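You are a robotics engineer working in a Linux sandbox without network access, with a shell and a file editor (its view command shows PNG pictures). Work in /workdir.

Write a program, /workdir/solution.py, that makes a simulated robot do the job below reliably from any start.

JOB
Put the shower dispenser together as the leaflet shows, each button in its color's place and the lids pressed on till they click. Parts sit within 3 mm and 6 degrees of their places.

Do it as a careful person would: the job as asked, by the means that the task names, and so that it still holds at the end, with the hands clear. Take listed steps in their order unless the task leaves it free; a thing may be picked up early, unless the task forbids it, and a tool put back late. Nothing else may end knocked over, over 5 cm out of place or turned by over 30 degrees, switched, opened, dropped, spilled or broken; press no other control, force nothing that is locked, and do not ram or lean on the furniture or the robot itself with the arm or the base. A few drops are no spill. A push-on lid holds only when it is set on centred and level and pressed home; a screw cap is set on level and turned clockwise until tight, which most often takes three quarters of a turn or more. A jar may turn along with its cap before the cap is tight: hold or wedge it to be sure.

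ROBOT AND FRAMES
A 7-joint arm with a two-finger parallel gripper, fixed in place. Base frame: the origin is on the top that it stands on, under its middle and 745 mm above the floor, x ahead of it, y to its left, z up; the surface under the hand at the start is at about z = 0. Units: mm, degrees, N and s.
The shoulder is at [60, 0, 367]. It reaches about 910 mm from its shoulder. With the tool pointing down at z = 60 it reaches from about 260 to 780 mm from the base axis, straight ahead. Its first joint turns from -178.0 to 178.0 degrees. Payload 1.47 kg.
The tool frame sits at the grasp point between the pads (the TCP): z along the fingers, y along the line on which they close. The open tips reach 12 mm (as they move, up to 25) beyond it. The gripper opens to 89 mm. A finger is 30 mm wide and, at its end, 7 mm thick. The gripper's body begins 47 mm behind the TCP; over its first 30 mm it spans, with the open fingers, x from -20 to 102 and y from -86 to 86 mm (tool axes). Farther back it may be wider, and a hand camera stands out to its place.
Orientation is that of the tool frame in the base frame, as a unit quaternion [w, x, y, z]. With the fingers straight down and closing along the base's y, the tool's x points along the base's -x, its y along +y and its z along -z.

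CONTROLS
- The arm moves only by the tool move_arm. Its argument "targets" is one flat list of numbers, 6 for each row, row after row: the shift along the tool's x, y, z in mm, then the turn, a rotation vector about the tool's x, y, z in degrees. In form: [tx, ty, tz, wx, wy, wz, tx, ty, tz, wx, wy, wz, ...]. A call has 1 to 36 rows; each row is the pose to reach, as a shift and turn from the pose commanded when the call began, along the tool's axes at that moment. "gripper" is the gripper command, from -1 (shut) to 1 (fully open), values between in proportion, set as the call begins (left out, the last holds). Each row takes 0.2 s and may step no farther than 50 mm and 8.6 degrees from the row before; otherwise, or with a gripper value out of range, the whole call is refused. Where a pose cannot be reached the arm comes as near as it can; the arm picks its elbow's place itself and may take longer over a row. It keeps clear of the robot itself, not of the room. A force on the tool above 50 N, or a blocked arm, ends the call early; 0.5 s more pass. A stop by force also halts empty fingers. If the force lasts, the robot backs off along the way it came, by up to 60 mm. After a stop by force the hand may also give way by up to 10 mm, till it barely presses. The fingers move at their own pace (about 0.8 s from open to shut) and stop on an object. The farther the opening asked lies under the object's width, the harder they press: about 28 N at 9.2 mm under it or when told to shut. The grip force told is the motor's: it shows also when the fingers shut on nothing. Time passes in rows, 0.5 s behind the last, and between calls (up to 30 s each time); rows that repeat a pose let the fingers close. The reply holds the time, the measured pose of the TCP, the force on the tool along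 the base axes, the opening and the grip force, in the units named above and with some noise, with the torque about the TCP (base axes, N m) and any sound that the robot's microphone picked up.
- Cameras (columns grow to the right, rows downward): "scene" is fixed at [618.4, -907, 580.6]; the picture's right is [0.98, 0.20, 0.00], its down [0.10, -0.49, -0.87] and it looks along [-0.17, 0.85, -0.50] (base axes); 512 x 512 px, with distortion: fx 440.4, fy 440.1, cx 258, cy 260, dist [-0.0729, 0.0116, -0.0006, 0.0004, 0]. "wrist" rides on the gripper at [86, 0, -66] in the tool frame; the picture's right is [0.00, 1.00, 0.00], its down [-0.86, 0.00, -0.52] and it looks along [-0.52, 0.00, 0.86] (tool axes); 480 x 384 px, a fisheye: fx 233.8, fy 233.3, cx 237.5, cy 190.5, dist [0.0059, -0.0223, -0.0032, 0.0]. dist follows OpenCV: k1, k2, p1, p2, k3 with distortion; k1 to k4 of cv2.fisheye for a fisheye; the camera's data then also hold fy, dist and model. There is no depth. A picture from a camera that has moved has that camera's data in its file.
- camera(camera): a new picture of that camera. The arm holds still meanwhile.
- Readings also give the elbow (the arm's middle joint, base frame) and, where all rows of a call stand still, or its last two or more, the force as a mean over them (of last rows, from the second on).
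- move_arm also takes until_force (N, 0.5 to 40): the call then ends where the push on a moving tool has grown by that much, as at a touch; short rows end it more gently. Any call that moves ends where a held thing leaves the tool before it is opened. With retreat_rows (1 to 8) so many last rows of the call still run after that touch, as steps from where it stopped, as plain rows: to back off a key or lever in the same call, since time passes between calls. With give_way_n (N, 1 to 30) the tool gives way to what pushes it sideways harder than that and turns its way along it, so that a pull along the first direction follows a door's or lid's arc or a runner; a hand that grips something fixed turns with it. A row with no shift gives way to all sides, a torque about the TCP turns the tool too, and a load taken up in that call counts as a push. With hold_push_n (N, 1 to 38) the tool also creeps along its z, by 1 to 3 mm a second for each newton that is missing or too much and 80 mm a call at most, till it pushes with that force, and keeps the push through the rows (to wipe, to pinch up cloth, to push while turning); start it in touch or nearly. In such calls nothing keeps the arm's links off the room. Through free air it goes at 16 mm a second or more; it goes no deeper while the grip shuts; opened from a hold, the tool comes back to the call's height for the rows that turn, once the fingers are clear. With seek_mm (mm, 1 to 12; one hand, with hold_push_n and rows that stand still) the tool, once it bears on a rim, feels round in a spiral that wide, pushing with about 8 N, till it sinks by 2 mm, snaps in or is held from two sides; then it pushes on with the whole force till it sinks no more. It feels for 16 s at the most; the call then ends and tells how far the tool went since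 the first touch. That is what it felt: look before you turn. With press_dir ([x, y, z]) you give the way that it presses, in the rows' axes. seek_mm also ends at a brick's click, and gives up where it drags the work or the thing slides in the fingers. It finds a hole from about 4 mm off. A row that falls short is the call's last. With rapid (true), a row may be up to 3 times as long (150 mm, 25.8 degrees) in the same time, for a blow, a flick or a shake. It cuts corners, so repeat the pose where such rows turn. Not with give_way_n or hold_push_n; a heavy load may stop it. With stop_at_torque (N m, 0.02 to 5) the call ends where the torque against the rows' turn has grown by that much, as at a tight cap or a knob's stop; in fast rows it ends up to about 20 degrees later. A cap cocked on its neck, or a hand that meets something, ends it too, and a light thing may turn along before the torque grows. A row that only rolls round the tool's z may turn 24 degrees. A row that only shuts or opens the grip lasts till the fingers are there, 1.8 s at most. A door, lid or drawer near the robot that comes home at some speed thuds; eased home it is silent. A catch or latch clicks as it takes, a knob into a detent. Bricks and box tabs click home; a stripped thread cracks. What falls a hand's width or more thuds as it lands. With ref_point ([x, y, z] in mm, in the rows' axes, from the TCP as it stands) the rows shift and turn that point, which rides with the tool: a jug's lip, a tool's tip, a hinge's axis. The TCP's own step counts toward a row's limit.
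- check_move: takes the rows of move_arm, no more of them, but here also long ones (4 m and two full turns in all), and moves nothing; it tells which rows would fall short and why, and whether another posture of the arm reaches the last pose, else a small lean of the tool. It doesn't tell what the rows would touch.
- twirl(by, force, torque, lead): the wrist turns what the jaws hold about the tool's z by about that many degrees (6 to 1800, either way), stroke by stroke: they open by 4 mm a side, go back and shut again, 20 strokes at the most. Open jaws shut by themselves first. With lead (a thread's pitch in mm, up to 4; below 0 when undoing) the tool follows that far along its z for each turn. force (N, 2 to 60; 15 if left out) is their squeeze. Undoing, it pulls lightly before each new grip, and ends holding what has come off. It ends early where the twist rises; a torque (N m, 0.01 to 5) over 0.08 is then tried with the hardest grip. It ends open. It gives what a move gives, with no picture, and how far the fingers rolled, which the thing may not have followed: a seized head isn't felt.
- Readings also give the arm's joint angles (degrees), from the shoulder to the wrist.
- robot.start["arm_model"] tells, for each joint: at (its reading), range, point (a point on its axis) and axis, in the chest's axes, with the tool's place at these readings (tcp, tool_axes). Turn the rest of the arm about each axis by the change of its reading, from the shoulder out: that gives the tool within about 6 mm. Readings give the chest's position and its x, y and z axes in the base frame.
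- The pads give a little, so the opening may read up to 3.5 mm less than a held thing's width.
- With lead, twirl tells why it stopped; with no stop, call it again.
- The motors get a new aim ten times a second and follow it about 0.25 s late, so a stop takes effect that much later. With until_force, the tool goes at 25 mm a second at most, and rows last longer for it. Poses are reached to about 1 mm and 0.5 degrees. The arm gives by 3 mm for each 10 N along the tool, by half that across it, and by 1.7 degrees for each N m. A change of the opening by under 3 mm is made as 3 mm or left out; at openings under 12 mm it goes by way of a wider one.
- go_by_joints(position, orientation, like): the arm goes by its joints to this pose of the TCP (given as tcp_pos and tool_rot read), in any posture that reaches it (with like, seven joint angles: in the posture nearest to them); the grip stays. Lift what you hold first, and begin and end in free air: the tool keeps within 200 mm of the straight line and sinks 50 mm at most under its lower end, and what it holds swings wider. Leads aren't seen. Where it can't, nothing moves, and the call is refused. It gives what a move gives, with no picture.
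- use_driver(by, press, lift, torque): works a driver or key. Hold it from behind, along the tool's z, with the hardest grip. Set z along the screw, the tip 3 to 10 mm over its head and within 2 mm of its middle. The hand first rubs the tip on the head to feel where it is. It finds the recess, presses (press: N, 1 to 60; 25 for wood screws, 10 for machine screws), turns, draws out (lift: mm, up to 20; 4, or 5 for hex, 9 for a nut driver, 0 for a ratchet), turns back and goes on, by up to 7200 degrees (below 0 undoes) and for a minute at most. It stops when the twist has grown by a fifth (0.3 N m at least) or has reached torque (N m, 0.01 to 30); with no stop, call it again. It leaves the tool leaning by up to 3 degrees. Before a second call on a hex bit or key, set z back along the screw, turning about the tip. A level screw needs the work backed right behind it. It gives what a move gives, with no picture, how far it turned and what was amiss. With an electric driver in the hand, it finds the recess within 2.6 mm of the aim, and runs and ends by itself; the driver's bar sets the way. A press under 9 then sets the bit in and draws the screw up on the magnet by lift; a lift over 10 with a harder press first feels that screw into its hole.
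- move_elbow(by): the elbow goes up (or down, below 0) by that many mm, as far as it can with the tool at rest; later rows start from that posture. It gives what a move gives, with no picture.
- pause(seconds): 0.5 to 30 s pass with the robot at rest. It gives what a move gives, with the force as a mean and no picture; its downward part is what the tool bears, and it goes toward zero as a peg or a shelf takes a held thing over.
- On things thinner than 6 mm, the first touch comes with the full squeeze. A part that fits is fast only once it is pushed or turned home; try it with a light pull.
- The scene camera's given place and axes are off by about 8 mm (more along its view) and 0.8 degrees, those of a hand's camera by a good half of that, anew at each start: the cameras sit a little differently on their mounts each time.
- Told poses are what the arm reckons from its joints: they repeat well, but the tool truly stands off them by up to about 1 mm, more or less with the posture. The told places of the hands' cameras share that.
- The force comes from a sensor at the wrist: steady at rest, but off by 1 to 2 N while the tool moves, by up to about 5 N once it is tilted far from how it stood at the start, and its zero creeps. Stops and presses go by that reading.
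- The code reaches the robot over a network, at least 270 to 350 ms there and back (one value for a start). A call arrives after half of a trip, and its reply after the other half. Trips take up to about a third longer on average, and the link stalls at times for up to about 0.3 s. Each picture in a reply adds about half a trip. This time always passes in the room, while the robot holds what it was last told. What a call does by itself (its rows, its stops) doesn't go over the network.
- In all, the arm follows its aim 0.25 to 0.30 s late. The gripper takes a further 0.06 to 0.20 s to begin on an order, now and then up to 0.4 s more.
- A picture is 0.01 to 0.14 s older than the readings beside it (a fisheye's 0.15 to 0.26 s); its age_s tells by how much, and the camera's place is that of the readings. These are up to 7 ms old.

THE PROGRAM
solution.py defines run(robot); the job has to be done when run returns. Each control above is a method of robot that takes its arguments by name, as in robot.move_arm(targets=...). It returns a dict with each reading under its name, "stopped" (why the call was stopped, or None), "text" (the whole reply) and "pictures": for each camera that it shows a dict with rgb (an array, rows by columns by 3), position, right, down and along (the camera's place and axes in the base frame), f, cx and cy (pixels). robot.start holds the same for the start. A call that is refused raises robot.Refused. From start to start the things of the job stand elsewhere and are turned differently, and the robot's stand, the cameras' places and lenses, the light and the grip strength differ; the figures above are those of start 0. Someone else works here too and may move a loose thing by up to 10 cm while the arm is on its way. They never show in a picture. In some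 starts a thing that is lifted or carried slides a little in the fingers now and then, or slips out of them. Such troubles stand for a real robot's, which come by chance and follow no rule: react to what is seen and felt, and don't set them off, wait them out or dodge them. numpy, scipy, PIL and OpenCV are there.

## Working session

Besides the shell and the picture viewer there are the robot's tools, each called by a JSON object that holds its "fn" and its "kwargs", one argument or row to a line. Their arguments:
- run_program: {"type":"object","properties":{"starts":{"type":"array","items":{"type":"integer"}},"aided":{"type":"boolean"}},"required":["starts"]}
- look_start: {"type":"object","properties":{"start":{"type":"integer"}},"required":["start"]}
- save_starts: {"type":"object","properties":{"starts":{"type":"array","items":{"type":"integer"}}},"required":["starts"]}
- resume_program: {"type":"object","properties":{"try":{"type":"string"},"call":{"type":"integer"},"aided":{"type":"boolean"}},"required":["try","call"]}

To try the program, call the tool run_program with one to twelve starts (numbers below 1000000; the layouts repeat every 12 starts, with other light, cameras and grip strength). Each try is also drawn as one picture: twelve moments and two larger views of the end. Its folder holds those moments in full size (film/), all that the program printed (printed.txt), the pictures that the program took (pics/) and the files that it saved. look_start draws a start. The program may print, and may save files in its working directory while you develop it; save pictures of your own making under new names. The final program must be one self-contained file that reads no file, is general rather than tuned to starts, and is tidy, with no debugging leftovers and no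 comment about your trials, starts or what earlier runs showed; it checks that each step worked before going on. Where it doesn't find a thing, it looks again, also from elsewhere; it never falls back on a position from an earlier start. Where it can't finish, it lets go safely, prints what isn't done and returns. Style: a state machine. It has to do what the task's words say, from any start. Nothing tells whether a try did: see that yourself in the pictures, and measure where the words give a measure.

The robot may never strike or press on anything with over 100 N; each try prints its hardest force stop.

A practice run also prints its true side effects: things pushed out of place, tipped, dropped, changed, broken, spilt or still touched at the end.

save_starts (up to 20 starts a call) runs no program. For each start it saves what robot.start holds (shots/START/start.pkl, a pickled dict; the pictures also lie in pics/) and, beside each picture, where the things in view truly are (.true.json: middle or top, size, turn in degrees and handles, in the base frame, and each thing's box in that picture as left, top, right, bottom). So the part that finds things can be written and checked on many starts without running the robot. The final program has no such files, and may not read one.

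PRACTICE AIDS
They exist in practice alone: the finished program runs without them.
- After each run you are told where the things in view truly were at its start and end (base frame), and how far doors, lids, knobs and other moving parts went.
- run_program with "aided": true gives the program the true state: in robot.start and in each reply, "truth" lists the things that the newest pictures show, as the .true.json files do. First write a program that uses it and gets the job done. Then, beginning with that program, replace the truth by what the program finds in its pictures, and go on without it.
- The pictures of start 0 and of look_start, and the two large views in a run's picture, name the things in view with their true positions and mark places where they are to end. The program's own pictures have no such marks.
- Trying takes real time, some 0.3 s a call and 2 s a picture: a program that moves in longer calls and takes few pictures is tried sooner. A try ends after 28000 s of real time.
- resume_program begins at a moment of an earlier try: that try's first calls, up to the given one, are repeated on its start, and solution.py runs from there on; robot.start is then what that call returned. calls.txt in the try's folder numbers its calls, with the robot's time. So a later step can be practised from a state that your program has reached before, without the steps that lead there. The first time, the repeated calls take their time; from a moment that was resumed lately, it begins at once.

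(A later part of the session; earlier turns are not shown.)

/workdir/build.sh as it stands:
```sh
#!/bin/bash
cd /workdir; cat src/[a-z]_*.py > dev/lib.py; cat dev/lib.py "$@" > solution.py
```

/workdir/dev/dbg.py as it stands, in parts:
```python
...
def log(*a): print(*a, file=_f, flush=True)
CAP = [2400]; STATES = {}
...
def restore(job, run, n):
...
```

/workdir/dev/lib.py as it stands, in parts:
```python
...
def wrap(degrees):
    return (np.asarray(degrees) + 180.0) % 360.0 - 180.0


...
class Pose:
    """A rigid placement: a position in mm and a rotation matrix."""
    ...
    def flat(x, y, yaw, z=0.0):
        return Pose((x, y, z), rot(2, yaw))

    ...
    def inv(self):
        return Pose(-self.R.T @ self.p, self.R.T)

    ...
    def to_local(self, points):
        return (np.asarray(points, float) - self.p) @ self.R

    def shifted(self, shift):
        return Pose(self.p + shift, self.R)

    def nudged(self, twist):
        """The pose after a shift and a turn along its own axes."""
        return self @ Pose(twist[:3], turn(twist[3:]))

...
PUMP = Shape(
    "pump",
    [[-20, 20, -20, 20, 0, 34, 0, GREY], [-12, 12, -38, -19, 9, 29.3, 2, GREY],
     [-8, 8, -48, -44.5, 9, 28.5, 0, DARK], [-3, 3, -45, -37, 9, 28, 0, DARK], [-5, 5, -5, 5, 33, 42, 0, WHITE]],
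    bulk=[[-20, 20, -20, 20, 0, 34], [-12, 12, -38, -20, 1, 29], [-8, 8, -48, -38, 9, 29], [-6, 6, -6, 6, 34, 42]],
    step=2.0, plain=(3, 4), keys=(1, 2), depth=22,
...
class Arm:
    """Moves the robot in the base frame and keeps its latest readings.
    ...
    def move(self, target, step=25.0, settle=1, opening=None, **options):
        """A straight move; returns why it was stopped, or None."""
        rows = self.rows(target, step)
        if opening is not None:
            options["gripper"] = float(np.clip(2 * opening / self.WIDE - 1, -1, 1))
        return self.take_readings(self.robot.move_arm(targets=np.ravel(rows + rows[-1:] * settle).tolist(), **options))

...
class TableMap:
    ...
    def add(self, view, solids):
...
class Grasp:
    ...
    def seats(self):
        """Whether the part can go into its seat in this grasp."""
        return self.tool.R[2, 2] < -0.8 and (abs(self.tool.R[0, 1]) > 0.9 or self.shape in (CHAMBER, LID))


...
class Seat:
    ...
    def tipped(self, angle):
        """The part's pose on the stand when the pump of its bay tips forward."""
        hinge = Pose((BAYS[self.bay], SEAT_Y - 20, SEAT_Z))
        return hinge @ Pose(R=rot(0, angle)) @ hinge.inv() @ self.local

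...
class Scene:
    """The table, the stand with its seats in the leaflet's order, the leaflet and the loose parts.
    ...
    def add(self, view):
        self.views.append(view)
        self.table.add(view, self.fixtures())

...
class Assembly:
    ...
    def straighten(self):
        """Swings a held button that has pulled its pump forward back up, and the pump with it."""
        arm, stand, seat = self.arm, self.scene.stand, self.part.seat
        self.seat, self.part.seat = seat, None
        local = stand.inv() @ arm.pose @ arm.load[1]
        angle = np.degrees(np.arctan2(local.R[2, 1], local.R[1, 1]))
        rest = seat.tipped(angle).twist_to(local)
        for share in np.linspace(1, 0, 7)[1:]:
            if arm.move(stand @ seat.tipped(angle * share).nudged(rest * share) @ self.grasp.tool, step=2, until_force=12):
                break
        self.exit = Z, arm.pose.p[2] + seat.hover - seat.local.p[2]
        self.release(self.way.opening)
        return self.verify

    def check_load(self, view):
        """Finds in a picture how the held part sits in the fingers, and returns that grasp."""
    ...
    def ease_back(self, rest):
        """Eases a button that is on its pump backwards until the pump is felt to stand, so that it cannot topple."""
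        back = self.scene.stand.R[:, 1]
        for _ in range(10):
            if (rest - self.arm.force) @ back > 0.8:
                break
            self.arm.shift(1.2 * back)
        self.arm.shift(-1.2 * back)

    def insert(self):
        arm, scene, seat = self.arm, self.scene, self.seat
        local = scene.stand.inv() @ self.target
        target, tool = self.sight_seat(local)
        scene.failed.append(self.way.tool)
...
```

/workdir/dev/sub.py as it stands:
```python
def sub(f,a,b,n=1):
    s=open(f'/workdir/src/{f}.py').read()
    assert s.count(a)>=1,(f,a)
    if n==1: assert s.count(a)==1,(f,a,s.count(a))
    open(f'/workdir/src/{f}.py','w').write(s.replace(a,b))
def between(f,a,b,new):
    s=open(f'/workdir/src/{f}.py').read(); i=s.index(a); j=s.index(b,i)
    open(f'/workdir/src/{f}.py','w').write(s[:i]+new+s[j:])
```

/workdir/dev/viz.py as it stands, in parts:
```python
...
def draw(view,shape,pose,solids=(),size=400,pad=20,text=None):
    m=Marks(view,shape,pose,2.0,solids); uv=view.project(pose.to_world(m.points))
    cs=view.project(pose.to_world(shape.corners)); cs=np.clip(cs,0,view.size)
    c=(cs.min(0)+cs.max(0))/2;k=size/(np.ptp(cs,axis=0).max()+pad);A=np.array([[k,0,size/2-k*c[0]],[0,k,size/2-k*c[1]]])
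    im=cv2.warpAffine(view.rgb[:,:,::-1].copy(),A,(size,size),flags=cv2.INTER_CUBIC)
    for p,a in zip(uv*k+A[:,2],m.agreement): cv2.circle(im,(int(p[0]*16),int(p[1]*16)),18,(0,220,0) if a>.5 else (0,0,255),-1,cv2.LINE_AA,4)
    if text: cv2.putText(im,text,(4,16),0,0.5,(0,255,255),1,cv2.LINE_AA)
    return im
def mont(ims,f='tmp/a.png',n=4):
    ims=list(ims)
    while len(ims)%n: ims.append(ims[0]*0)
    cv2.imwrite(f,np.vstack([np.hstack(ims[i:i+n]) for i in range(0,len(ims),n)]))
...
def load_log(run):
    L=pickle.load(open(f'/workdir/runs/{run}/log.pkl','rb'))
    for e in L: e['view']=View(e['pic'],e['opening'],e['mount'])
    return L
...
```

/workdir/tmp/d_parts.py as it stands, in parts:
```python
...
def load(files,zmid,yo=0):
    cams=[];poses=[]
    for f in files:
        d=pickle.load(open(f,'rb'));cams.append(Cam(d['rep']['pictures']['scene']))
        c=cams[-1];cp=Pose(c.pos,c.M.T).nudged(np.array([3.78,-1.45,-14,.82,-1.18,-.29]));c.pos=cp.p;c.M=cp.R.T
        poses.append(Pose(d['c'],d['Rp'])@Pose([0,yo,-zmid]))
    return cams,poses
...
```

```bash
cd /workdir && sed -n 270,305p runs/039_start55/log.txt | cut -c1-170; echo ...; sed -n 336,361p runs/039_start55/log.txt | cut -c1-170; echo ...;  sed -n 455,474p runs/039_start55/log.txt | cut -c1-170; cat dev/tw_drop.py
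```

```text
     trial button agree 0.68/43 at [163.1 455.3 134.5] rot [1.9 0.2] yaw -95.7
     held SLID [-10.5   0.   46.4] [-18.1  -0.   -0. ]
     sight_seat stand agree 0.78/95 at [198.9 451.8   0.3] rot [0. 0.] yaw -95.6
   #183 331s move_arm  -> [169.9 454.5 138.9] F[-0.3 -0.1  0.2] w43.9 
   #184 look 45 ['sight_seat', 'insert']
     trial button agree 0.39/58 at [164.7 455.   91.7] rot [ 0.  -0.1] yaw -95.7
     held  [-10.4   0.1  46.5] [-18.3  -0.1   0. ]
     sight_seat stand agree 0.81/47 at [199.1 452.2   0.2] rot [0. 0.] yaw -95.5
   #185 333s move_arm  -> [167.6 454.6 129.8] F[-0.4  0.  -0.1] w43.9 
   #186 335s move_arm  -> [167.6 454.6 129.8] F[-0.3 -0.1 -0.2] w43.9 
   #187 336s move_arm  -> [167.5 454.6 127.7] F[-0.5 -0.6 -0.1] w43.9 
   #188 337s move_arm  -> [167.4 454.7 126.7] F[-0.2 -0.3 -0.2] w43.9 
   #189 339s move_arm  -> [167.3 454.7 125.7] F[-0.4 -0.4 -0.2] w43.9 
   #190 340s move_arm  -> [167.3 455.  123.2] F[-0.5 -0.4 -0.3] w43.9 
   #191 342s move_arm  -> [167.4 454.7 122.1] F[-0.5 -0.2 -0.4] w43.9 
   #192 343s move_arm  -> [167.3 454.3 121. ] F[-0.4  0.  -0.4] w43.9 
   #193 345s move_arm  -> [167.5 454.6 116.4] F[-0.1 -0.1 -0.2] w43.9 
   #194 346s move_arm  -> [167.7 454.9 112.6] F[-0.4 -0.4  0.2] w43.9 
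   #195 348s move_arm  -> [167.  454.4 108.4] F[0.2 0.  0.1] w43.9 
   #196 349s move_arm  -> [166.9 454.4 107.5] F[0.1 0.  0.1] w43.9 
   #197 350s move_arm  -> [166.9 454.4 106.3] F[0.2 0.  0. ] w43.9 
   #198 352s move_arm  -> [167.2 454.4 103.8] F[-0.2 -0.7  0.1] w43.9 
   #199 353s move_arm  -> [167.2 454.5 103.8] F[-0.2 -0.5  0.2] w43.9 
ease_back t=353 button middle button
   #200 355s move_arm  -> [168.3 455.  103.9] F[ 0.1 -0.7  0.1] w43.9 
   #201 356s move_arm  -> [169.5 454.9 104.8] F[-0.5 -0.2  0.1] w43.9 
   #202 358s move_arm  -> [170.9 454.5 104.6] F[-0.8 -0.3 -0.2] w43.9 
   #203 359s move_arm  -> [171.  454.4 104.6] F[-2.8 -0.2  0.4] w43.9 
   #204 361s move_arm  -> [171.  454.4 104.5] F[-0.8  0.  -0.1] w43.9 
   #205 363s move_arm {'gripper': 0.34983127109111356} -> [171.  454.4 104.5] F[-0.2 -0.3  0. ] w59.9 
   #206 364s move_arm  -> [170.8 454.  166.6] F[-0.4 -0.1 -0.1] w59.9 
verify t=364 button middle button
   #207 look 46 ['verify', 'run']
     seated button agree 0.39/76 at [163.5 455.5  56.1] rot [ 0.3 -0.1] yaw -95.7
SETBACK the middle button does not show in its place
recover t=364 button middle button
...
choose t=388 button middle button
   #224 397s go_by_joints  -> [144.8 457.4 167.7] F[1. 1. 1.] w88.7  q [76, 18, 15, 125, -46, 52, -51]
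pick t=397 button middle button
   #225 398s move_arm {'gripper': 0.34983127109111356} -> [144.  457.2 167.4] F[1.1 0.6 0.9] w59.9 
   #226 look 54 ['pick', 'run']
     locate button agree 0.80/57 at [168.4 455.1  37.7] rot [42.1 -0.1] yaw -95.7
   #228 401s move_arm  -> [145.4 457.1  99.1] F[0.8 0.8 1.2] w59.9 
   #229 look 55 ['pick', 'run']
     locate button agree 0.68/85 at [166.1 455.6  37.2] rot [37.9 -0.2] yaw -95.6
   #230 402s move_arm  -> [144.5 459.   94. ] F[0.9 0.8 1.2] w59.9 
   #231 404s move_arm {'until_force': 7} -> [145.3 457.6  66.2] F[0.8 0.7 1. ] w59.9 
   #232 407s move_arm {'gripper': -1.0} -> [145.3 457.4  66.2] F[0.9 0.6 1.3] w43.9 
straighten t=407 button middle button
   #233 408s move_arm {'until_force': 12} -> [147.4 457.2  71.8] F[0.4 0.8 0.8] w43.9 
   #234 410s move_arm {'until_force': 12} -> [149.6 456.8  75.6] F[0.5 0.5 0.5] w43.9 
   #235 412s move_arm {'until_force': 12} -> [153.5 456.7  81.4] F[0.4 0.4 0.3] w43.9 
   #236 414s move_arm {'until_force': 12} -> [156.1 456.4  85.1] F[-0.2  0.2  0.4] w43.9 
   #237 415s move_arm {'until_force': 12} -> [160.9 454.6  88.6] F[-0.1  0.2  0.1] w43.9 
   #238 417s move_arm {'until_force': 12} -> [165.9 455.6  92.4] F[-0.9 -0.1  0.2] w43.9 
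   #239 419s move_arm {'gripper': 0.34983127109111356} -> [166.  455.5  92.3] F[-0.4 -0.4  0.3] w59.9 
   #240 421s move_arm  -> [166.1 456.1 171. ] F[-0.2 -0.2  0. ] w60.5 
verify t=421 button middle button
   #241 look 56 ['verify', 'run']
     seated button agree 0.38/85 at [164.8 454.7  57.2] rot [-0.2  0. ] yaw -95.4
SETBACK the middle button does not show in its place
recover t=421 button middle button
...
     locate button agree 0.73/57 at [166.9 455.2  39.7] rot [36.1 -0.2] yaw -95.5
   #298 518s move_arm  -> [150.2 456.3 101.9] F[0.3 1.2 1. ] w59.9 
   #299 look 75 ['pick', 'run']
     locate button agree 0.45/85 at [168.3 455.4  40.9] rot [38.9  0.4] yaw -95.4
   #300 520s move_arm  -> [150.5 456.7  96.5] F[0.5 0.8 1.8] w59.9 
   #301 522s move_arm {'until_force': 7} -> [150.8 456.5  68.7] F[0.5 1.6 1.5] w59.9 
   #302 524s move_arm {'gripper': -1.0} -> [150.7 456.4  68.6] F[0.4 1.6 1.5] w43.9 
straighten t=524 button middle button
   #303 526s move_arm {'until_force': 12} -> [152.5 456.3  72.9] F[0.7 0.7 0.9] w43.9 
   #304 528s move_arm {'until_force': 12} -> [154.9 456.4  76.4] F[1.6 0.8 1.1] w43.9 
   #305 529s move_arm {'until_force': 12} -> [157.5 455.7  80.6] F[0.7 0.4 2.1] w43.9 
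   #306 531s move_arm {'until_force': 12} -> [160.9 456.5  84.5] F[-0.3 -0.3  5.3] w43.9 
   #307 533s move_arm {'until_force': 12} -> [164.2 456.1  87.4] F[-0.2 -0.7  6.6] w43.9 
   #308 534s move_arm {'until_force': 12} -> [167.9 455.2  90.1] F[-0.6  0.2  7.6] w43.9 
   #309 537s move_arm {'gripper': 0.34983127109111356} -> [167.7 455.   90.2] F[-0.4  0.1  0.2] w59.9 
   #310 539s move_arm  -> [168.  454.1 164.6] F[-0.5  0.1  0.2] w59.9 
verify t=539 button middle button
   #311 look 76 ['verify', 'run']
     seated button agree 0.89/85 at [164.  455.1  58.2] rot [ 0.4 -0.1] yaw -95.2
   state 311
DROP_P = {'pump': 0.25, 'button': 0.25, 'chamber': 0.35, 'lid': 0.6}
def tweak(job):
    CAP[0] = 2600
    follow = Arm.follow; done = set(); rng = np.random.default_rng()
    def f(self, path):
        seat = job.seat
        if not (self.load and seat and seat not in done and max(tool_at(path[-1]).gap(job.way.hover)) < 3 and norm(job.target.p - job.scene.stand.p) < 200 and job.target.p[2] > 45): return follow(self, path)
        done.add(seat)
        if rng.random() > DROP_P[seat.shape.name]: return follow(self, path)
        back = rng.choice([0, rng.uniform(5, 90)], p=[.3, .7]); L = norm(tool_at(path[-1]).p - tool_at(path[-2]).p)
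        q = path[-1] + (path[-2] - path[-1]) * min(back / L, .95)
        bad = follow(self, list(path[:-1]) + [q])
        if bad is not None: return bad
        local = job.scene.stand.inv() @ self.pose @ self.load[1]
        name, self.load = self.load[0].name, None
        log('DROP', seat, 'from', local.p, 'yaw', round(local.yaw))
        self.set_opening(self.opening + 8); self.set_opening(self.opening)
        raise Setback(f"the {name} slipped out of the fingers", around(self.pose.p))
    Arm.follow = f
    rv = Scene.review
    def review(self, views):
        rv(self, views)
        for t in job.robot.truth or []:
            c = self.stand.to_local(np.array(t['centre'], float))
            if t['name'] not in ('leaflet', 'dispenser stand') and abs(c[0]) < 170 and abs(c[1]) < 115:
                ok = t['tilt'] < 3 and min(abs(c[0] - b) for b in BAYS) < 3 and min(abs(c[2] - z) for z in (71, 72, 129, 178)) < 2.5
                if not ok: log('     TRUTH', t['name'], c, 'yaw', round(wrap(t['yaw'] - self.stand.yaw)), 'tilt', t['tilt'])
    Scene.review = review
```

```bash
cd /workdir && for r in 033 034 039; do for d in runs/${r}_start*; do echo $d $(grep -c "^ease_back" $d/log.txt) $(grep "SETBACK" $d/log.txt | cut -c9-60 | tr '\n' ';'); done; done
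python3 - <<'E'
import sys; sys.path.insert(0,'dev')
from sub import *
sub('k_job', """                break
        self.exit = Z, arm.pose.p[2] + seat.hover - seat.local.p[2]
""", """                break
        free = arm.force
        if free[2] < 3:
            arm.move(arm.pose.shifted(-5 * Z), step=1, until_force=2)
        self.ease_back(free)
        self.exit = Z, arm.pose.p[2] + seat.hover - seat.local.p[2]
""")
E
cat > dev/tw_s.py <<'E'
def tweak(job):
    s = job.robot.start
    restore(job, '039_start55', 223)
    CAP[0] = s['time_s'] + 150
E
./build.sh dev/dbg.py dev/tw_s.py
```

```text
runs/033_start39 0
runs/034_start43 3 the stand is not where it was seen;
runs/034_start44 3 the chamber is not where it was seen;the chamber slipped out of the fingers;no chamber was found within reach;no chamber was found within reach;no chamber was found within reach;no chamber was found within reach;no chamber was found within reach;no chamber was found within reach;no chamber was found within reach;no chamber was found within reach;no chamber was found within reach;
runs/034_start45 3
runs/034_start48 3
runs/034_start49 3 the button is not where it was seen;the chamber slipped out of the fingers;the chamber slipped out of the fingers;
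runs/034_start50 3 the arm cannot get down to the button this way;the button is not where it was seen;
runs/039_start51 3 the chamber slipped out of the fingers;the chamber is not where it was seen;
runs/039_start52 3 the pump is not where it was seen;
runs/039_start53 3 the pump is not where it was seen;
runs/039_start54 3 the arm cannot get down to the pump this way;
runs/039_start55 3 the middle button does not show in its place;the middle button does not show in its place;the middle button does not show in its place;the chamber is not where it was seen;
runs/039_start56 3
```

{"fn": "resume_program", "kwargs": {
  "try": "039_start55",
  "call": 223
}}

```text
start 55: the program ran to its end; ended at 539 s after 92 calls; force stops 0; side effects: soap button1 is still touched; picture: runs/040_start55/film.png
truly, at the start (base frame, mm): dispenser stand middle [199.0, 452.0, 61.0], turned -96.0 degrees; pump middle [213.0, 616.0, 21.0], turned -87.0 degrees; orange button middle [334.0, 759.0, 15.0], turned -49.0 degrees; soap chamber middle [279.0, 242.0, 45.0], turned 90.0 degrees; pump middle [316.0, 687.0, 21.0], turned -93.0 degrees; purple button middle [368.0, 420.0, 15.0], turned -9.0 degrees; soap chamber middle [429.0, 272.0, 45.0], turned 101.0 degrees; pump middle [350.0, 531.0, 21.0], turned -179.0 degrees; green button middle [328.0, 606.0, 15.0], turned -22.0 degrees; soap chamber middle [472.0, 59.0, 45.0], turned -47.0 degrees; chamber lid middle [383.0, 169.0, 11.0], turned -162.0 degrees; chamber lid middle [175.0, 130.0, 11.0], turned -22.0 degrees; chamber lid middle [361.0, 58.0, 11.0], turned -98.0 degrees
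truly, at the end (base frame, mm): dispenser stand middle [199.0, 452.0, 61.0], turned -96.0 degrees; pump middle [205.0, 530.0, 71.0], turned -96.0 degrees; orange button middle [334.0, 759.0, 15.0], turned -49.0 degrees; soap chamber middle [279.0, 242.0, 45.0], turned 90.0 degrees; pump middle [189.0, 375.0, 71.0], turned -95.0 degrees; purple button middle [163.0, 455.0, 71.0], turned -96.0 degrees; soap chamber middle [429.0, 272.0, 45.0], turned 101.0 degrees; pump middle [197.0, 452.0, 72.0], turned -96.0 degrees; green button middle [328.0, 606.0, 15.0], turned -22.0 degrees; soap chamber middle [472.0, 59.0, 45.0], turned -47.0 degrees; chamber lid middle [383.0, 169.0, 11.0], turned -162.0 degrees; chamber lid middle [175.0, 130.0, 11.0], turned -22.0 degrees; chamber lid middle [361.0, 58.0, 11.0], turned -98.0 degrees
Setback: the middle button does not show in its place.
Setback: the middle button does not show in its place.
CAPPED
```

```bash
cd /workdir && cut -c1-150 runs/040_start55/log.txt | grep -v go_by | sed -n 8,140p | grep -v "seated\|look\|refit"
```

```text
     locate button agree 0.78/85 at [168.2 455.2  38. ] rot [41.9 -0.5] yaw -95.8
   #230 397s move_arm  -> [145.1 457.7  93.5] F[0.8 0.8 1.1] w59.9 
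   #231 399s move_arm {'until_force': 7} -> [145.2 457.8  64.9] F[0.7 0.8 1.1] w59.9 
   #232 402s move_arm {'gripper': -1.0} -> [145.2 457.6  65.2] F[1.  0.8 1.3] w43.9 
straighten t=402 button middle button
   #233 403s move_arm {'until_force': 12} -> [146.8 457.4  70.6] F[0.9 0.6 0.9] w43.9 
   #234 405s move_arm {'until_force': 12} -> [149.5 457.7  75.8] F[0.7 0.6 0.5] w43.9 
   #235 407s move_arm {'until_force': 12} -> [153.3 455.9  79.9] F[0.1 0.2 0.5] w43.9 
   #236 408s move_arm {'until_force': 12} -> [156.4 457.1  84.8] F[-0.2  0.2  0.1] w43.9 
   #237 410s move_arm {'until_force': 12} -> [160.1 455.2  89.3] F[-0.3 -0.1  0.3] w43.9 
   #238 412s move_arm {'until_force': 12} -> [165.4 455.8  92.1] F[-0.7  0.   0.5] w43.9 
   #239 413s move_arm {'until_force': 2} -> [164.9 455.7  91.1] F[-0.3 -0.2 -0.1] w43.9 stopped in row 4: the force on the tool 
ease_back t=413 button middle button
   #240 414s move_arm  -> [165.  455.6  91.3] F[-2.7  0.   0.6] w43.9 
   #241 416s move_arm  -> [164.9 455.7  91.2] F[-0.9  0.   0.1] w43.9 
   #242 418s move_arm {'gripper': 0.34983127109111356} -> [165.  455.7  91.2] F[-0.1 -0.3  0.1] w60.5 
   #243 420s move_arm  -> [165.2 455.5 169.7] F[-0.3 -0.3 -0.1] w60.5 
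verify t=420 button middle button
SETBACK the middle button does not show in its place
recover t=420 button middle button
   #245 423s move_arm {'gripper': 1.0} -> [165.2 455.5 169.5] F[-0.3 -0.3 -0.2] w88.7 
survey t=423 button middle button
     unmoved stand agree 0.82/608 at [197.8 452.2   0.1] rot [0.  0.1] yaw -95.5
inspect t=434 button middle button
     parts [('chamber', 471, 59, -47), ('lid', 174, 130, 67), ('chamber', 278, 242, 90), ('chamber', 429, 272, 101), ('lid', 361, 57, 82), ('lid', 382
     review xxx......... [('middle button', -0.2, 2.8, -18.3, 39.1, -0.6, 0.1)]
find_parts t=444 button middle button
     parts [('chamber', 471, 59, -47), ('lid', 174, 130, 67), ('chamber', 278, 242, 90), ('chamber', 429, 272, 101), ('lid', 361, 57, 82), ('lid', 382
   state 260
choose t=444 button middle button
pick t=453 button middle button
   #262 455s move_arm {'gripper': 0.34983127109111356} -> [144.3 457.7 168.7] F[0.8 0.8 1. ] w59.9 
     locate button agree 0.72/57 at [167.3 455.4  38.1] rot [39.  -0.4] yaw -96.2
   #265 457s move_arm  -> [144.5 458.1 100.6] F[0.9 1.2 1.3] w59.9 
     locate button agree 0.63/85 at [165.9 455.7  37.3] rot [35.5 -0.5] yaw -95.9
   #267 459s move_arm  -> [144.5 458.5  95. ] F[0.7 0.9 1.3] w59.9 
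   #268 461s move_arm {'until_force': 7} -> [145.4 457.4  66.4] F[0.7 0.8 1.3] w59.9 
   #269 463s move_arm {'gripper': -1.0} -> [145.4 457.4  66.5] F[0.8 0.6 1.4] w43.9 
straighten t=463 button middle button
   #270 465s move_arm {'until_force': 12} -> [147.5 457.1  70.8] F[0.6 1.  0.7] w43.9 
   #271 466s move_arm {'until_force': 12} -> [149.5 457.4  76.4] F[0.5 0.6 0.8] w43.9 
   #272 468s move_arm {'until_force': 12} -> [152.6 457.2  81.2] F[0.4 0.6 0.6] w43.9 
   #273 470s move_arm {'until_force': 12} -> [156.7 455.5  85. ] F[0.3 0.3 0.4] w43.9 
   #274 472s move_arm {'until_force': 12} -> [159.4 456.1  89.2] F[0.1 0.3 0.2] w43.9 
   #275 473s move_arm {'until_force': 12} -> [164.3 455.3  91.6] F[-0.8  0.   0.1] w43.9 
   #276 475s move_arm {'until_force': 2} -> [164.1 455.4  89.5] F[-0.7  0.2  0.8] w43.9 stopped in row 5: the force on the tool 
ease_back t=475 button middle button
   #277 476s move_arm  -> [164.5 455.4  89.7] F[-2.7  0.4  1.4] w43.9 
   #278 478s move_arm  -> [164.4 455.4  89.8] F[-0.9  0.4  0.4] w43.9 
   #279 480s move_arm {'gripper': 0.34983127109111356} -> [164.4 455.4  89.7] F[-0.3  0.2  0.4] w59.9 
   #280 482s move_arm  -> [164.2 454.6 168. ] F[-0.1  0.2  0.3] w59.9 
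verify t=482 button middle button
SETBACK the middle button does not show in its place
recover t=482 button middle button
   #282 485s move_arm {'gripper': 1.0} -> [164.3 454.7 167.8] F[-0.2  0.1  0.3] w88.7 
survey t=485 button middle button
     unmoved stand agree 0.83/607 at [198.  452.3  -0. ] rot [0.  0.1] yaw -95.5
inspect t=494 button middle button
     parts [('chamber', 471, 59, -47), ('lid', 174, 130, 67), ('chamber', 278, 242, 90), ('chamber', 429, 272, 101), ('lid', 361, 57, 82), ('lid', 382
     review xxx......... [('middle button', 0.1, 2.6, -17.5, 35.4, -0.2, 0.4)]
find_parts t=504 button middle button
     parts [('chamber', 471, 59, -47), ('lid', 174, 130, 67), ('chamber', 278, 242, 90), ('chamber', 429, 272, 101), ('lid', 361, 57, 82), ('lid', 382
   state 297
choose t=504 button middle button
pick t=515 button middle button
   #299 516s move_arm {'gripper': 0.34983127109111356} -> [150.5 456.8 168.4] F[0.6 1.3 1.4] w59.9 
     locate button agree 0.78/57 at [167.4 455.2  39.5] rot [36.2 -0.1] yaw -95.7
   #302 519s move_arm  -> [151.1 456.5 102.9] F[0.6 1.  1.4] w59.9 
     locate button agree 0.48/85 at [167.7 455.5  39.5] rot [36.1  0.3] yaw -95.2
   #304 520s move_arm  -> [151.  456.6  95.2] F[0.8 1.2 1.4] w59.9 
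   #305 523s move_arm {'until_force': 7} -> [150.7 457.4  68.6] F[0.8 1.2 1.4] w59.9 
   #306 525s move_arm {'gripper': -1.0} -> [150.5 457.3  68.3] F[0.7 1.1 1.6] w43.9 
straighten t=525 button middle button
   #307 527s move_arm {'until_force': 12} -> [152.4 456.8  72. ] F[0.8 1.2 1. ] w43.9 
   #308 528s move_arm {'until_force': 12} -> [154.8 456.8  77.2] F[0.7 0.7 0.8] w43.9 
   #309 530s move_arm {'until_force': 12} -> [156.9 456.4  80.3] F[1.3 0.9 1. ] w43.9 
   #310 531s move_arm {'until_force': 12} -> [160.2 456.6  84.2] F[-0.1  0.3  0.6] w43.9 
   #311 533s move_arm {'until_force': 12} -> [163.2 455.   87.1] F[0.  0.2 0.9] w43.9 
   #312 535s move_arm {'until_force': 12} -> [167.3 455.5  90. ] F[-0.6  0.3  1. ] w43.9 
   #313 536s move_arm {'until_force': 2} -> [167.2 455.4  89.3] F[-0.7  0.3  1.2] w43.9 stopped in row 3: the force on the tool 
ease_back t=536 button middle button
   #314 538s move_arm  -> [167.5 455.1  89.6] F[-2.8  0.7  1. ] w43.9 
   #315 539s move_arm  -> [167.5 455.1  89.5] F[-1.2  0.5  0.5] w43.9 
mount [-0.14, 1.46, 0.29, 0.66, 0.23, -0.42, 0.46]
```

```bash
cd /workdir && cat dev/t56.py | head -30; ls runs/040_start55 runs/040_start55/pics | head -40; grep -n "look\|seated" runs/040_start55/log.txt | head -30
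```

```text
from viz import *
import sys
ims=[]
for a in sys.argv[1:]:
    run,ns=a.split(':'); ns=list(map(int,ns.split(','))); L=load_log(run.replace('_','_start'))
    for e in L:
        if e['n'] in ns:
            v=e['view']
            if e['load']: p=v.tool@Pose(*e['load'][1])
            elif e['where'][0]=='verify' or e['where'][1]=='inspect': p=Pose(*e['stand'])@Scene().seats[e['seat']].local
            else: p=Pose(*e['part'][1])
            ims.append(draw(v,CHAMBER,p,size=380,pad=50,text=run+' '+str(e['n'])))
mont(ims,n=4)
runs/040_start55:
calls.txt
film
film.png
log.pkl
log.txt
pics
printed.txt
solution.py
states.pkl

runs/040_start55/pics:
260_wrist.json
260_wrist.png
263_wrist.json
263_wrist.png
266_wrist.json
266_wrist.png
282_wrist.json
282_wrist.png
284_wrist.json
284_wrist.png
287_wrist.json
287_wrist.png
289_wrist.json
289_wrist.png
292_wrist.json
292_wrist.png
295_wrist.json
295_wrist.png
297_wrist.json
297_wrist.png
299_wrist.json
299_wrist.png
302_wrist.json
302_wrist.png
306_wrist.json
306_wrist.png
322_wrist.json
322_wrist.png
6:   #226 look 0 ['pick', 'run']
9:   #229 look 1 ['pick', 'run']
28:   #244 look 2 ['verify', 'run']
29:     seated button agree 0.34/85 at [164.7 455.2  56.8] rot [-0.1  0.1] yaw -96.1
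33:   #246 look 3 ['recover', 'run']
37:   #249 look 4 ['look_from', 'overview']
39:   #251 look 5 ['look_from', 'overview']
41:   #253 look 6 ['look_from', 'overview']
46:   #256 look 7 ['look_from', 'inspect']
48:   #258 look 8 ['look_from', 'inspect']
50:   #260 look 9 ['look_from', 'inspect']
53:     seated button agree 0.22/229 at [171.5 532.1  53.7] rot [0.  0.1] yaw -95.4
54:     seated button agree 0.32/257 at [164.4 455.8  57.6] rot [-0.2 -0.1] yaw -95.5
55:     seated button agree 0.24/229 at [156.2 377.9  54.8] rot [-0.   0.1] yaw -95.9
56:     seated pump agree 0.76/389 at [218.1 528.4  50.7] rot [-0.3  0. ] yaw -95.7
57:     seated pump agree 0.77/383 at [202.9 373.2  50.8] rot [-0.1 -0.1] yaw -95.2
66:   #263 look 10 ['pick', 'run']
69:   #266 look 11 ['pick', 'run']
88:   #281 look 12 ['verify', 'run']
89:     seated button agree 0.36/85 at [162.6 455.3  54.8] rot [ 0.  -0.1] yaw -95.0
93:   #283 look 13 ['recover', 'run']
97:   #286 look 14 ['look_from', 'overview']
99:   #288 look 15 ['look_from', 'overview']
101:   #290 look 16 ['look_from', 'overview']
106:   #293 look 17 ['look_from', 'inspect']
108:   #295 look 18 ['look_from', 'inspect']
110:   #297 look 19 ['look_from', 'inspect']
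113:     seated button agree 0.21/232 at [172.1 532.1  53.9] rot [-0.1 -0. ] yaw -94.5
114:     seated button agree 0.32/257 at [164.3 454.9  53.7] rot [0.7 0. ] yaw -95.7
115:     seated button agree 0.23/229 at [156.4 378.2  54.7] rot [-0. -0.] yaw -95.8
```

```bash
cd /workdir/dev && cat > t70.py <<'E'
from viz import *
L=load_log('040_start55')
ims=[]
for k in (1,2,7,8,9,12):
    e=L[k]; v=e['view']; st=Pose(*e['stand'])
    p=st@Scene().seats[1].local
    ims.append(draw(v,PUMP,p,size=480,pad=50,text=str(e['n'])))
mont(ims,n=3)
E
OMP_NUM_THREADS=1 python3 t70.py; grep -n "def mont" -A8 viz.py; grep -n "def draw" -A14 viz.py
```

```text
13:def mont(ims,f='tmp/a.png',n=4):
14-    ims=list(ims)
15-    while len(ims)%n: ims.append(ims[0]*0)
16-    cv2.imwrite(f,np.vstack([np.hstack(ims[i:i+n]) for i in range(0,len(ims),n)]))
17-KINDS={'dispenser stand':(STAND,0),'pump':(PUMP,14),'soap chamber':(CHAMBER,-5),'chamber lid':(LID,0)}
18-def truth_pose(t):
19-    shape,dy=KINDS.get(t['name'],(BUTTON,0))
20-    return shape,Pose.flat(*t['centre'][:2],t['yaw'])@Pose((0,dy,0))
21-def truth(s):
5:def draw(view,shape,pose,solids=(),size=400,pad=20,text=None):
6-    m=Marks(view,shape,pose,2.0,solids); uv=view.project(pose.to_world(m.points))
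7-    cs=view.project(pose.to_world(shape.corners)); cs=np.clip(cs,0,view.size)
8-    c=(cs.min(0)+cs.max(0))/2;k=size/(np.ptp(cs,axis=0).max()+pad);A=np.array([[k,0,size/2-k*c[0]],[0,k,size/2-k*c[1]]])
9-    im=cv2.warpAffine(view.rgb[:,:,::-1].copy(),A,(size,size),flags=cv2.INTER_CUBIC)
10-    for p,a in zip(uv*k+A[:,2],m.agreement): cv2.circle(im,(int(p[0]*16),int(p[1]*16)),18,(0,220,0) if a>.5 else (0,0,255),-1,cv2.LINE_AA,4)
11-    if text: cv2.putText(im,text,(4,16),0,0.5,(0,255,255),1,cv2.LINE_AA)
12-    return im
13-def mont(ims,f='tmp/a.png',n=4):
14-    ims=list(ims)
15-    while len(ims)%n: ims.append(ims[0]*0)
16-    cv2.imwrite(f,np.vstack([np.hstack(ims[i:i+n]) for i in range(0,len(ims),n)]))
17-KINDS={'dispenser stand':(STAND,0),'pump':(PUMP,14),'soap chamber':(CHAMBER,-5),'chamber lid':(LID,0)}
18-def truth_pose(t):
19-    shape,dy=KINDS.get(t['name'],(BUTTON,0))
```

View /workdir/dev/tmp/a.png

```text
The path /workdir/dev/tmp/a.png does not exist. Please provide a valid path.
```

View /workdir/tmp/a.png

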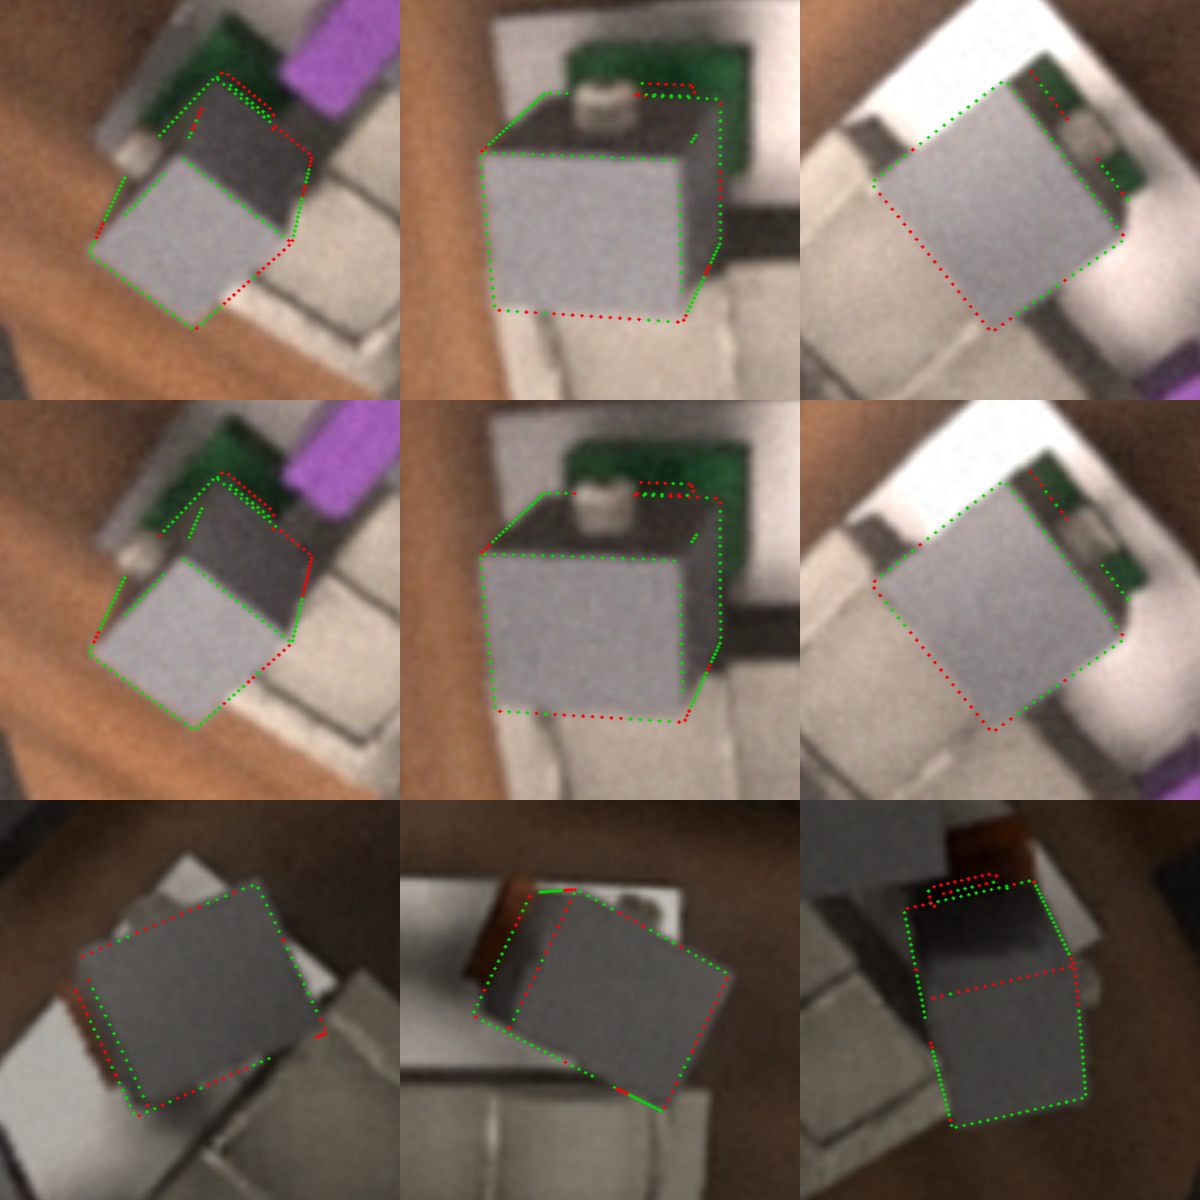

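```bash
cd /workdir/dev && sed -i "s#f='tmp/a.png'#f='/workdir/tmp/a.png'#" viz.py && OMP_NUM_THREADS=1 python3 t70.py; ls -la /workdir/tmp/a.png
```

```text
-rw-r--r-- 1 agent agent 1240777 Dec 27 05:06 /workdir/tmp/a.png
```

View /workdir/tmp/a.png

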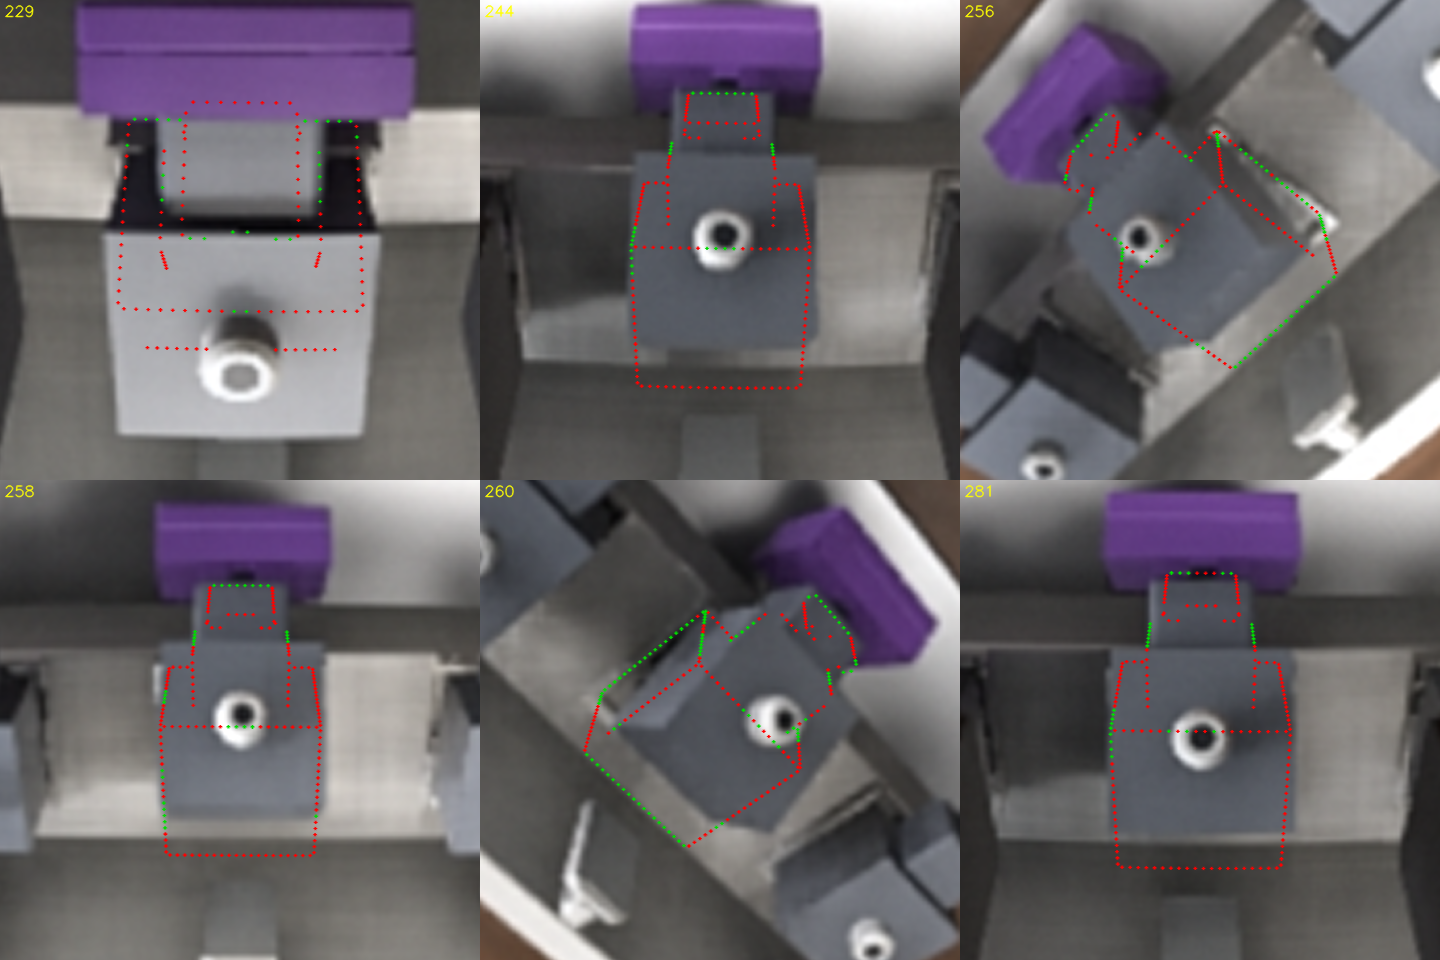

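```bash
cd /workdir && cat > dev/tw_s.py <<'E'
def tweak(job):
    s = job.robot.start
    restore(job, '039_start55', 223)
    CAP[0] = s['time_s'] + 80
    def show(tag):
        job.robot.camera(camera='scene'); T = list(job.robot.truth or [])
        job.robot.camera(camera='wrist'); T += list(job.robot.truth or [])
        st = [t for t in T if t['name'] == 'dispenser stand'][0]; S = Pose.flat(*st['centre'][:2], st['yaw'])
        seen = set()
        for t in T:
            c = S.to_local(np.array(t['centre'], float))
            if t['name'] in ('pump', 'purple button') and abs(c[0]) < 30 and abs(c[1]) < 80 and t['name'] not in seen:
                seen.add(t['name']); log('     TRUTH', tag, t['name'], c, 'tilt', t['tilt'], 'yaw', round(wrap(t['yaw'] - st['yaw']), 1), t.get('size'))
    mv, sh = Arm.move, Arm.shift
    def move(self, *a, **k):
        r = mv(self, *a, **k)
        if self.pose.p[2] < 175 and self.robot.n > 229: show('m')
        return r
    def shift(self, *a, **k):
        r = sh(self, *a, **k); show('s'); return r
    Arm.move, Arm.shift = move, shift
E
./build.sh dev/dbg.py dev/tw_s.py
```

```text
(no output)
```

{"fn": "resume_program", "kwargs": {
  "try": "039_start55",
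  "call": 223,
  "aided": true
}}

```text
start 55: the program ran to its end; ended at 470 s after 71 calls; force stops 0; side effects: none; picture: runs/041_start55/film.png
truly, at the start (base frame, mm): dispenser stand middle [199.0, 452.0, 61.0], turned -96.0 degrees; pump middle [213.0, 616.0, 21.0], turned -87.0 degrees; orange button middle [334.0, 759.0, 15.0], turned -49.0 degrees; soap chamber middle [279.0, 242.0, 45.0], turned 90.0 degrees; pump middle [316.0, 687.0, 21.0], turned -93.0 degrees; purple button middle [368.0, 420.0, 15.0], turned -9.0 degrees; soap chamber middle [429.0, 272.0, 45.0], turned 101.0 degrees; pump middle [350.0, 531.0, 21.0], turned -179.0 degrees; green button middle [328.0, 606.0, 15.0], turned -22.0 degrees; soap chamber middle [472.0, 59.0, 45.0], turned -47.0 degrees; chamber lid middle [383.0, 169.0, 11.0], turned -162.0 degrees; chamber lid middle [175.0, 130.0, 11.0], turned -22.0 degrees; chamber lid middle [361.0, 58.0, 11.0], turned -98.0 degrees
truly, at the end (base frame, mm): dispenser stand middle [199.0, 452.0, 61.0], turned -96.0 degrees; pump middle [205.0, 530.0, 71.0], turned -96.0 degrees; orange button middle [334.0, 759.0, 15.0], turned -49.0 degrees; soap chamber middle [279.0, 242.0, 45.0], turned 90.0 degrees; pump middle [189.0, 375.0, 71.0], turned -95.0 degrees; purple button middle [158.0, 455.0, 49.0], turned -95.0 degrees; soap chamber middle [429.0, 272.0, 45.0], turned 101.0 degrees; pump middle [185.0, 453.0, 71.0], turned -95.0 degrees; green button middle [328.0, 606.0, 15.0], turned -22.0 degrees; soap chamber middle [472.0, 59.0, 45.0], turned -47.0 degrees; chamber lid middle [383.0, 169.0, 11.0], turned -162.0 degrees; chamber lid middle [175.0, 130.0, 11.0], turned -22.0 degrees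; chamber lid middle [361.0, 58.0, 11.0], turned -98.0 degrees
Setback: the middle button does not show in its place.
CAPPED
```

```bash
cd /workdir && cut -c1-150 runs/041_start55/log.txt | grep -v go_by | sed -n 8,70p | grep -v "seated\|look\|refit"
```

```text
     locate button agree 0.66/85 at [165.7 455.7  36.9] rot [37.5  0.1] yaw -95.5
   #230 397s move_arm  -> [144.8 458.4  93.6] F[1.  0.6 1. ] w59.9 
     TRUTH m purple button [  0.3 -41.2  48. ] tilt 43 yaw 0.0 [44.0, 16.0, 30.0]
     TRUTH m pump [  0.6 -15.   71. ] tilt 43 yaw 0.0 [40.0, 68.0, 42.0]
   #233 400s move_arm {'until_force': 7} -> [144.9 457.3  65.5] F[0.9 0.6 1.1] w59.9 
     TRUTH m purple button [  0.3 -41.2  48. ] tilt 43 yaw 0.0 [44.0, 16.0, 30.0]
     TRUTH m pump [  0.6 -15.   71. ] tilt 43 yaw 0.0 [40.0, 68.0, 42.0]
   #236 404s move_arm {'gripper': -1.0} -> [144.9 457.2  65.6] F[0.7 0.6 1.2] w43.9 
     TRUTH m purple button [  0.3 -41.2  48. ] tilt 43 yaw 0.0 [44.0, 16.0, 30.0]
     TRUTH m pump [  0.6 -15.   71. ] tilt 43 yaw 0.0 [40.0, 68.0, 42.0]
straighten t=404 button middle button
   #239 406s move_arm {'until_force': 12} -> [146.9 457.4  71.4] F[0.6 1.  0.6] w43.9 
     TRUTH m purple button [  0.3 -41.2  53. ] tilt 37 yaw 0.0 [44.0, 16.0, 30.0]
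     TRUTH m pump [  0.3 -12.   70. ] tilt 35 yaw 0.0 [40.0, 68.0, 42.0]
   #242 409s move_arm {'until_force': 12} -> [149.2 456.6  75.4] F[0.7 0.5 0.4] w43.9 
     TRUTH m purple button [  1.2 -40.1  56. ] tilt 31 yaw 0.0 [44.0, 16.0, 30.0]
     TRUTH m pump [  0.1 -10.   71. ] tilt 30 yaw 0.0 [40.0, 68.0, 42.0]
   #245 412s move_arm {'until_force': 12} -> [152.9 456.2  80.7] F[0.2 0.4 0.2] w43.9 
     TRUTH m purple button [  1.1 -39.1  60. ] tilt 24 yaw 0.0 [44.0, 16.0, 30.0]
     TRUTH m pump [ 0.7 -7.  71. ] tilt 22 yaw 0.0 [40.0, 68.0, 42.0]
   #248 414s move_arm {'until_force': 12} -> [156.5 456.2  85.3] F[-0.1  0.4  0.6] w43.9 
     TRUTH m purple button [ -0.  -38.2  64. ] tilt 18 yaw 0.0 [44.0, 16.0, 30.0]
     TRUTH m pump [ 0.5 -5.  72. ] tilt 16 yaw 0.0 [40.0, 68.0, 42.0]
   #251 417s move_arm {'until_force': 12} -> [160.2 456.4  88.9] F[-0.2  0.   0.3] w43.9 
     TRUTH m purple button [ -0.2 -36.2  67. ] tilt 12 yaw 0.0 [44.0, 16.0, 30.0]
     TRUTH m pump [ 0.3 -3.  72. ] tilt 10 yaw 0.0 [40.0, 68.0, 42.0]
   #254 420s move_arm {'until_force': 12} -> [165.3 455.2  91.7] F[-0.2 -0.1 -0.2] w43.9 
     TRUTH m purple button [  0.6 -34.1  70. ] tilt 6 yaw 0.0 [44.0, 16.0, 30.0]
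     TRUTH m pump [ 0.1 -1.  72. ] tilt 9 yaw 0.0 [40.0, 68.0, 42.0]
   #257 422s move_arm {'until_force': 2} -> [165.2 454.8  90.5] F[-1.   0.   0.7] w43.9 stopped in row 3: the force on the tool 
     TRUTH m purple button [  1.6 -34.   69. ] tilt 6 yaw 0.0 [44.0, 16.0, 30.0]
     TRUTH m pump [ 0.1 -1.  72. ] tilt 9 yaw 0.0 [40.0, 68.0, 42.0]
ease_back t=422 button middle button
   #260 424s move_arm  -> [163.9 454.8  90.4] F[-0.4 -0.2  0.2] w43.9 
     TRUTH s purple button [  0.7 -35.1  68. ] tilt 6 yaw 0.0 [44.0, 16.0, 30.0]
     TRUTH s pump [ 0.2 -2.  72. ] tilt 9 yaw 0.0 [40.0, 68.0, 42.0]
   #263 428s move_arm {'gripper': 0.34983127109111356} -> [163.9 454.8  90.4] F[-0.3  0.   0.5] w60.5 
     TRUTH m purple button [  1.3 -41.1  49. ] tilt 42 yaw 1.0 [44.0, 16.0, 30.0]
     TRUTH m pump [  0.5 -14.   71. ] tilt 41 yaw 1.0 [40.0, 68.0, 42.0]
   #266 430s move_arm  -> [164.2 454.8 169.1] F[ 0.  -0.2  0.3] w60.5 
     TRUTH m purple button [  1.3 -41.1  49. ] tilt 42 yaw 1.0 [44.0, 16.0, 30.0]
     TRUTH m pump [  0.5 -14.   71. ] tilt 41 yaw 1.0 [40.0, 68.0, 42.0]
verify t=430 button middle button
SETBACK the middle button does not show in its place
recover t=430 button middle button
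   #270 434s move_arm {'gripper': 1.0} -> [164.2 454.7 168.8] F[ 0.  -0.2  0.3] w88.7 
     TRUTH m purple button [  1.3 -41.1  49. ] tilt 42 yaw 1.0 [44.0, 16.0, 30.0]
     TRUTH m pump [  0.5 -14.   71. ] tilt 41 yaw 1.0 [40.0, 68.0, 42.0]
survey t=434 button middle button
     unmoved stand agree 0.78/311 at [197.8 452.5  -0. ] rot [-0.  0.] yaw -95.4
inspect t=447 button middle button
     parts [('chamber', 471, 59, -47), ('lid', 174, 130, 67), ('chamber', 278, 242, 90), ('chamber', 429, 272, 101), ('lid', 361, 57, 82), ('lid', 382
```

```bash
cd /workdir && python3 - <<'E'
import sys; sys.path.insert(0,'dev')
from sub import *
sub('k_job', """        for share in np.linspace(1, 0, 7)[1:]:
            if arm.move(stand @ seat.tipped(angle * share).nudged(rest * share) @ self.grasp.tool, step=2, until_force=12):
                break
        free = arm.force
        if free[2] < 3:
            arm.move(arm.pose.shifted(-5 * Z), step=1, until_force=2)
        self.ease_back(free)
""", """        for share in (0.8, 0.6, 0.4, 0.25):
            arm.move(stand @ seat.tipped(angle * share).nudged(rest * share) @ self.grasp.tool, step=2, until_force=12)
        free = arm.force
        for tilt in (angle / 8, 0, -4):
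            self.feel(-stand.R[:, 1], free)
            hinge, local = stand @ seat.tipped(0), stand.inv() @ arm.pose @ arm.load[1]
            now = np.degrees(np.arctan2(local.R[2, 1], local.R[1, 1]))
            arm.move(stand @ seat.tipped(tilt) @ seat.tipped(now).inv() @ local @ self.grasp.tool, step=2, until_force=8)
        arm.move(arm.pose.shifted(-6 * Z), step=1, until_force=2)
        self.ease_back(free)
""")
sub('k_job', """        back = self.scene.stand.R[:, 1]
        for _ in range(10):
            if (rest - self.arm.force) @ back > 0.8:
                break
            self.arm.shift(1.2 * back)
        self.arm.shift(-1.2 * back)
""", """        back = self.scene.stand.R[:, 1]
        self.feel(back, rest)
        self.arm.shift(-1.2 * back)

    def feel(self, way, rest):
        \"\"\"Goes some way in short steps until the held part meets something.\"\"\"
        for _ in range(10):
            if (rest - self.arm.force) @ way > 0.8:
                break
            self.arm.shift(1.2 * way)
""")
E
sed -i 's/CAP\[0\] = s\[.time_s.\] + 80/CAP[0] = s["time_s"] + 110/' dev/tw_s.py; ./build.sh dev/dbg.py dev/tw_s.py
```

```text
(no output)
```

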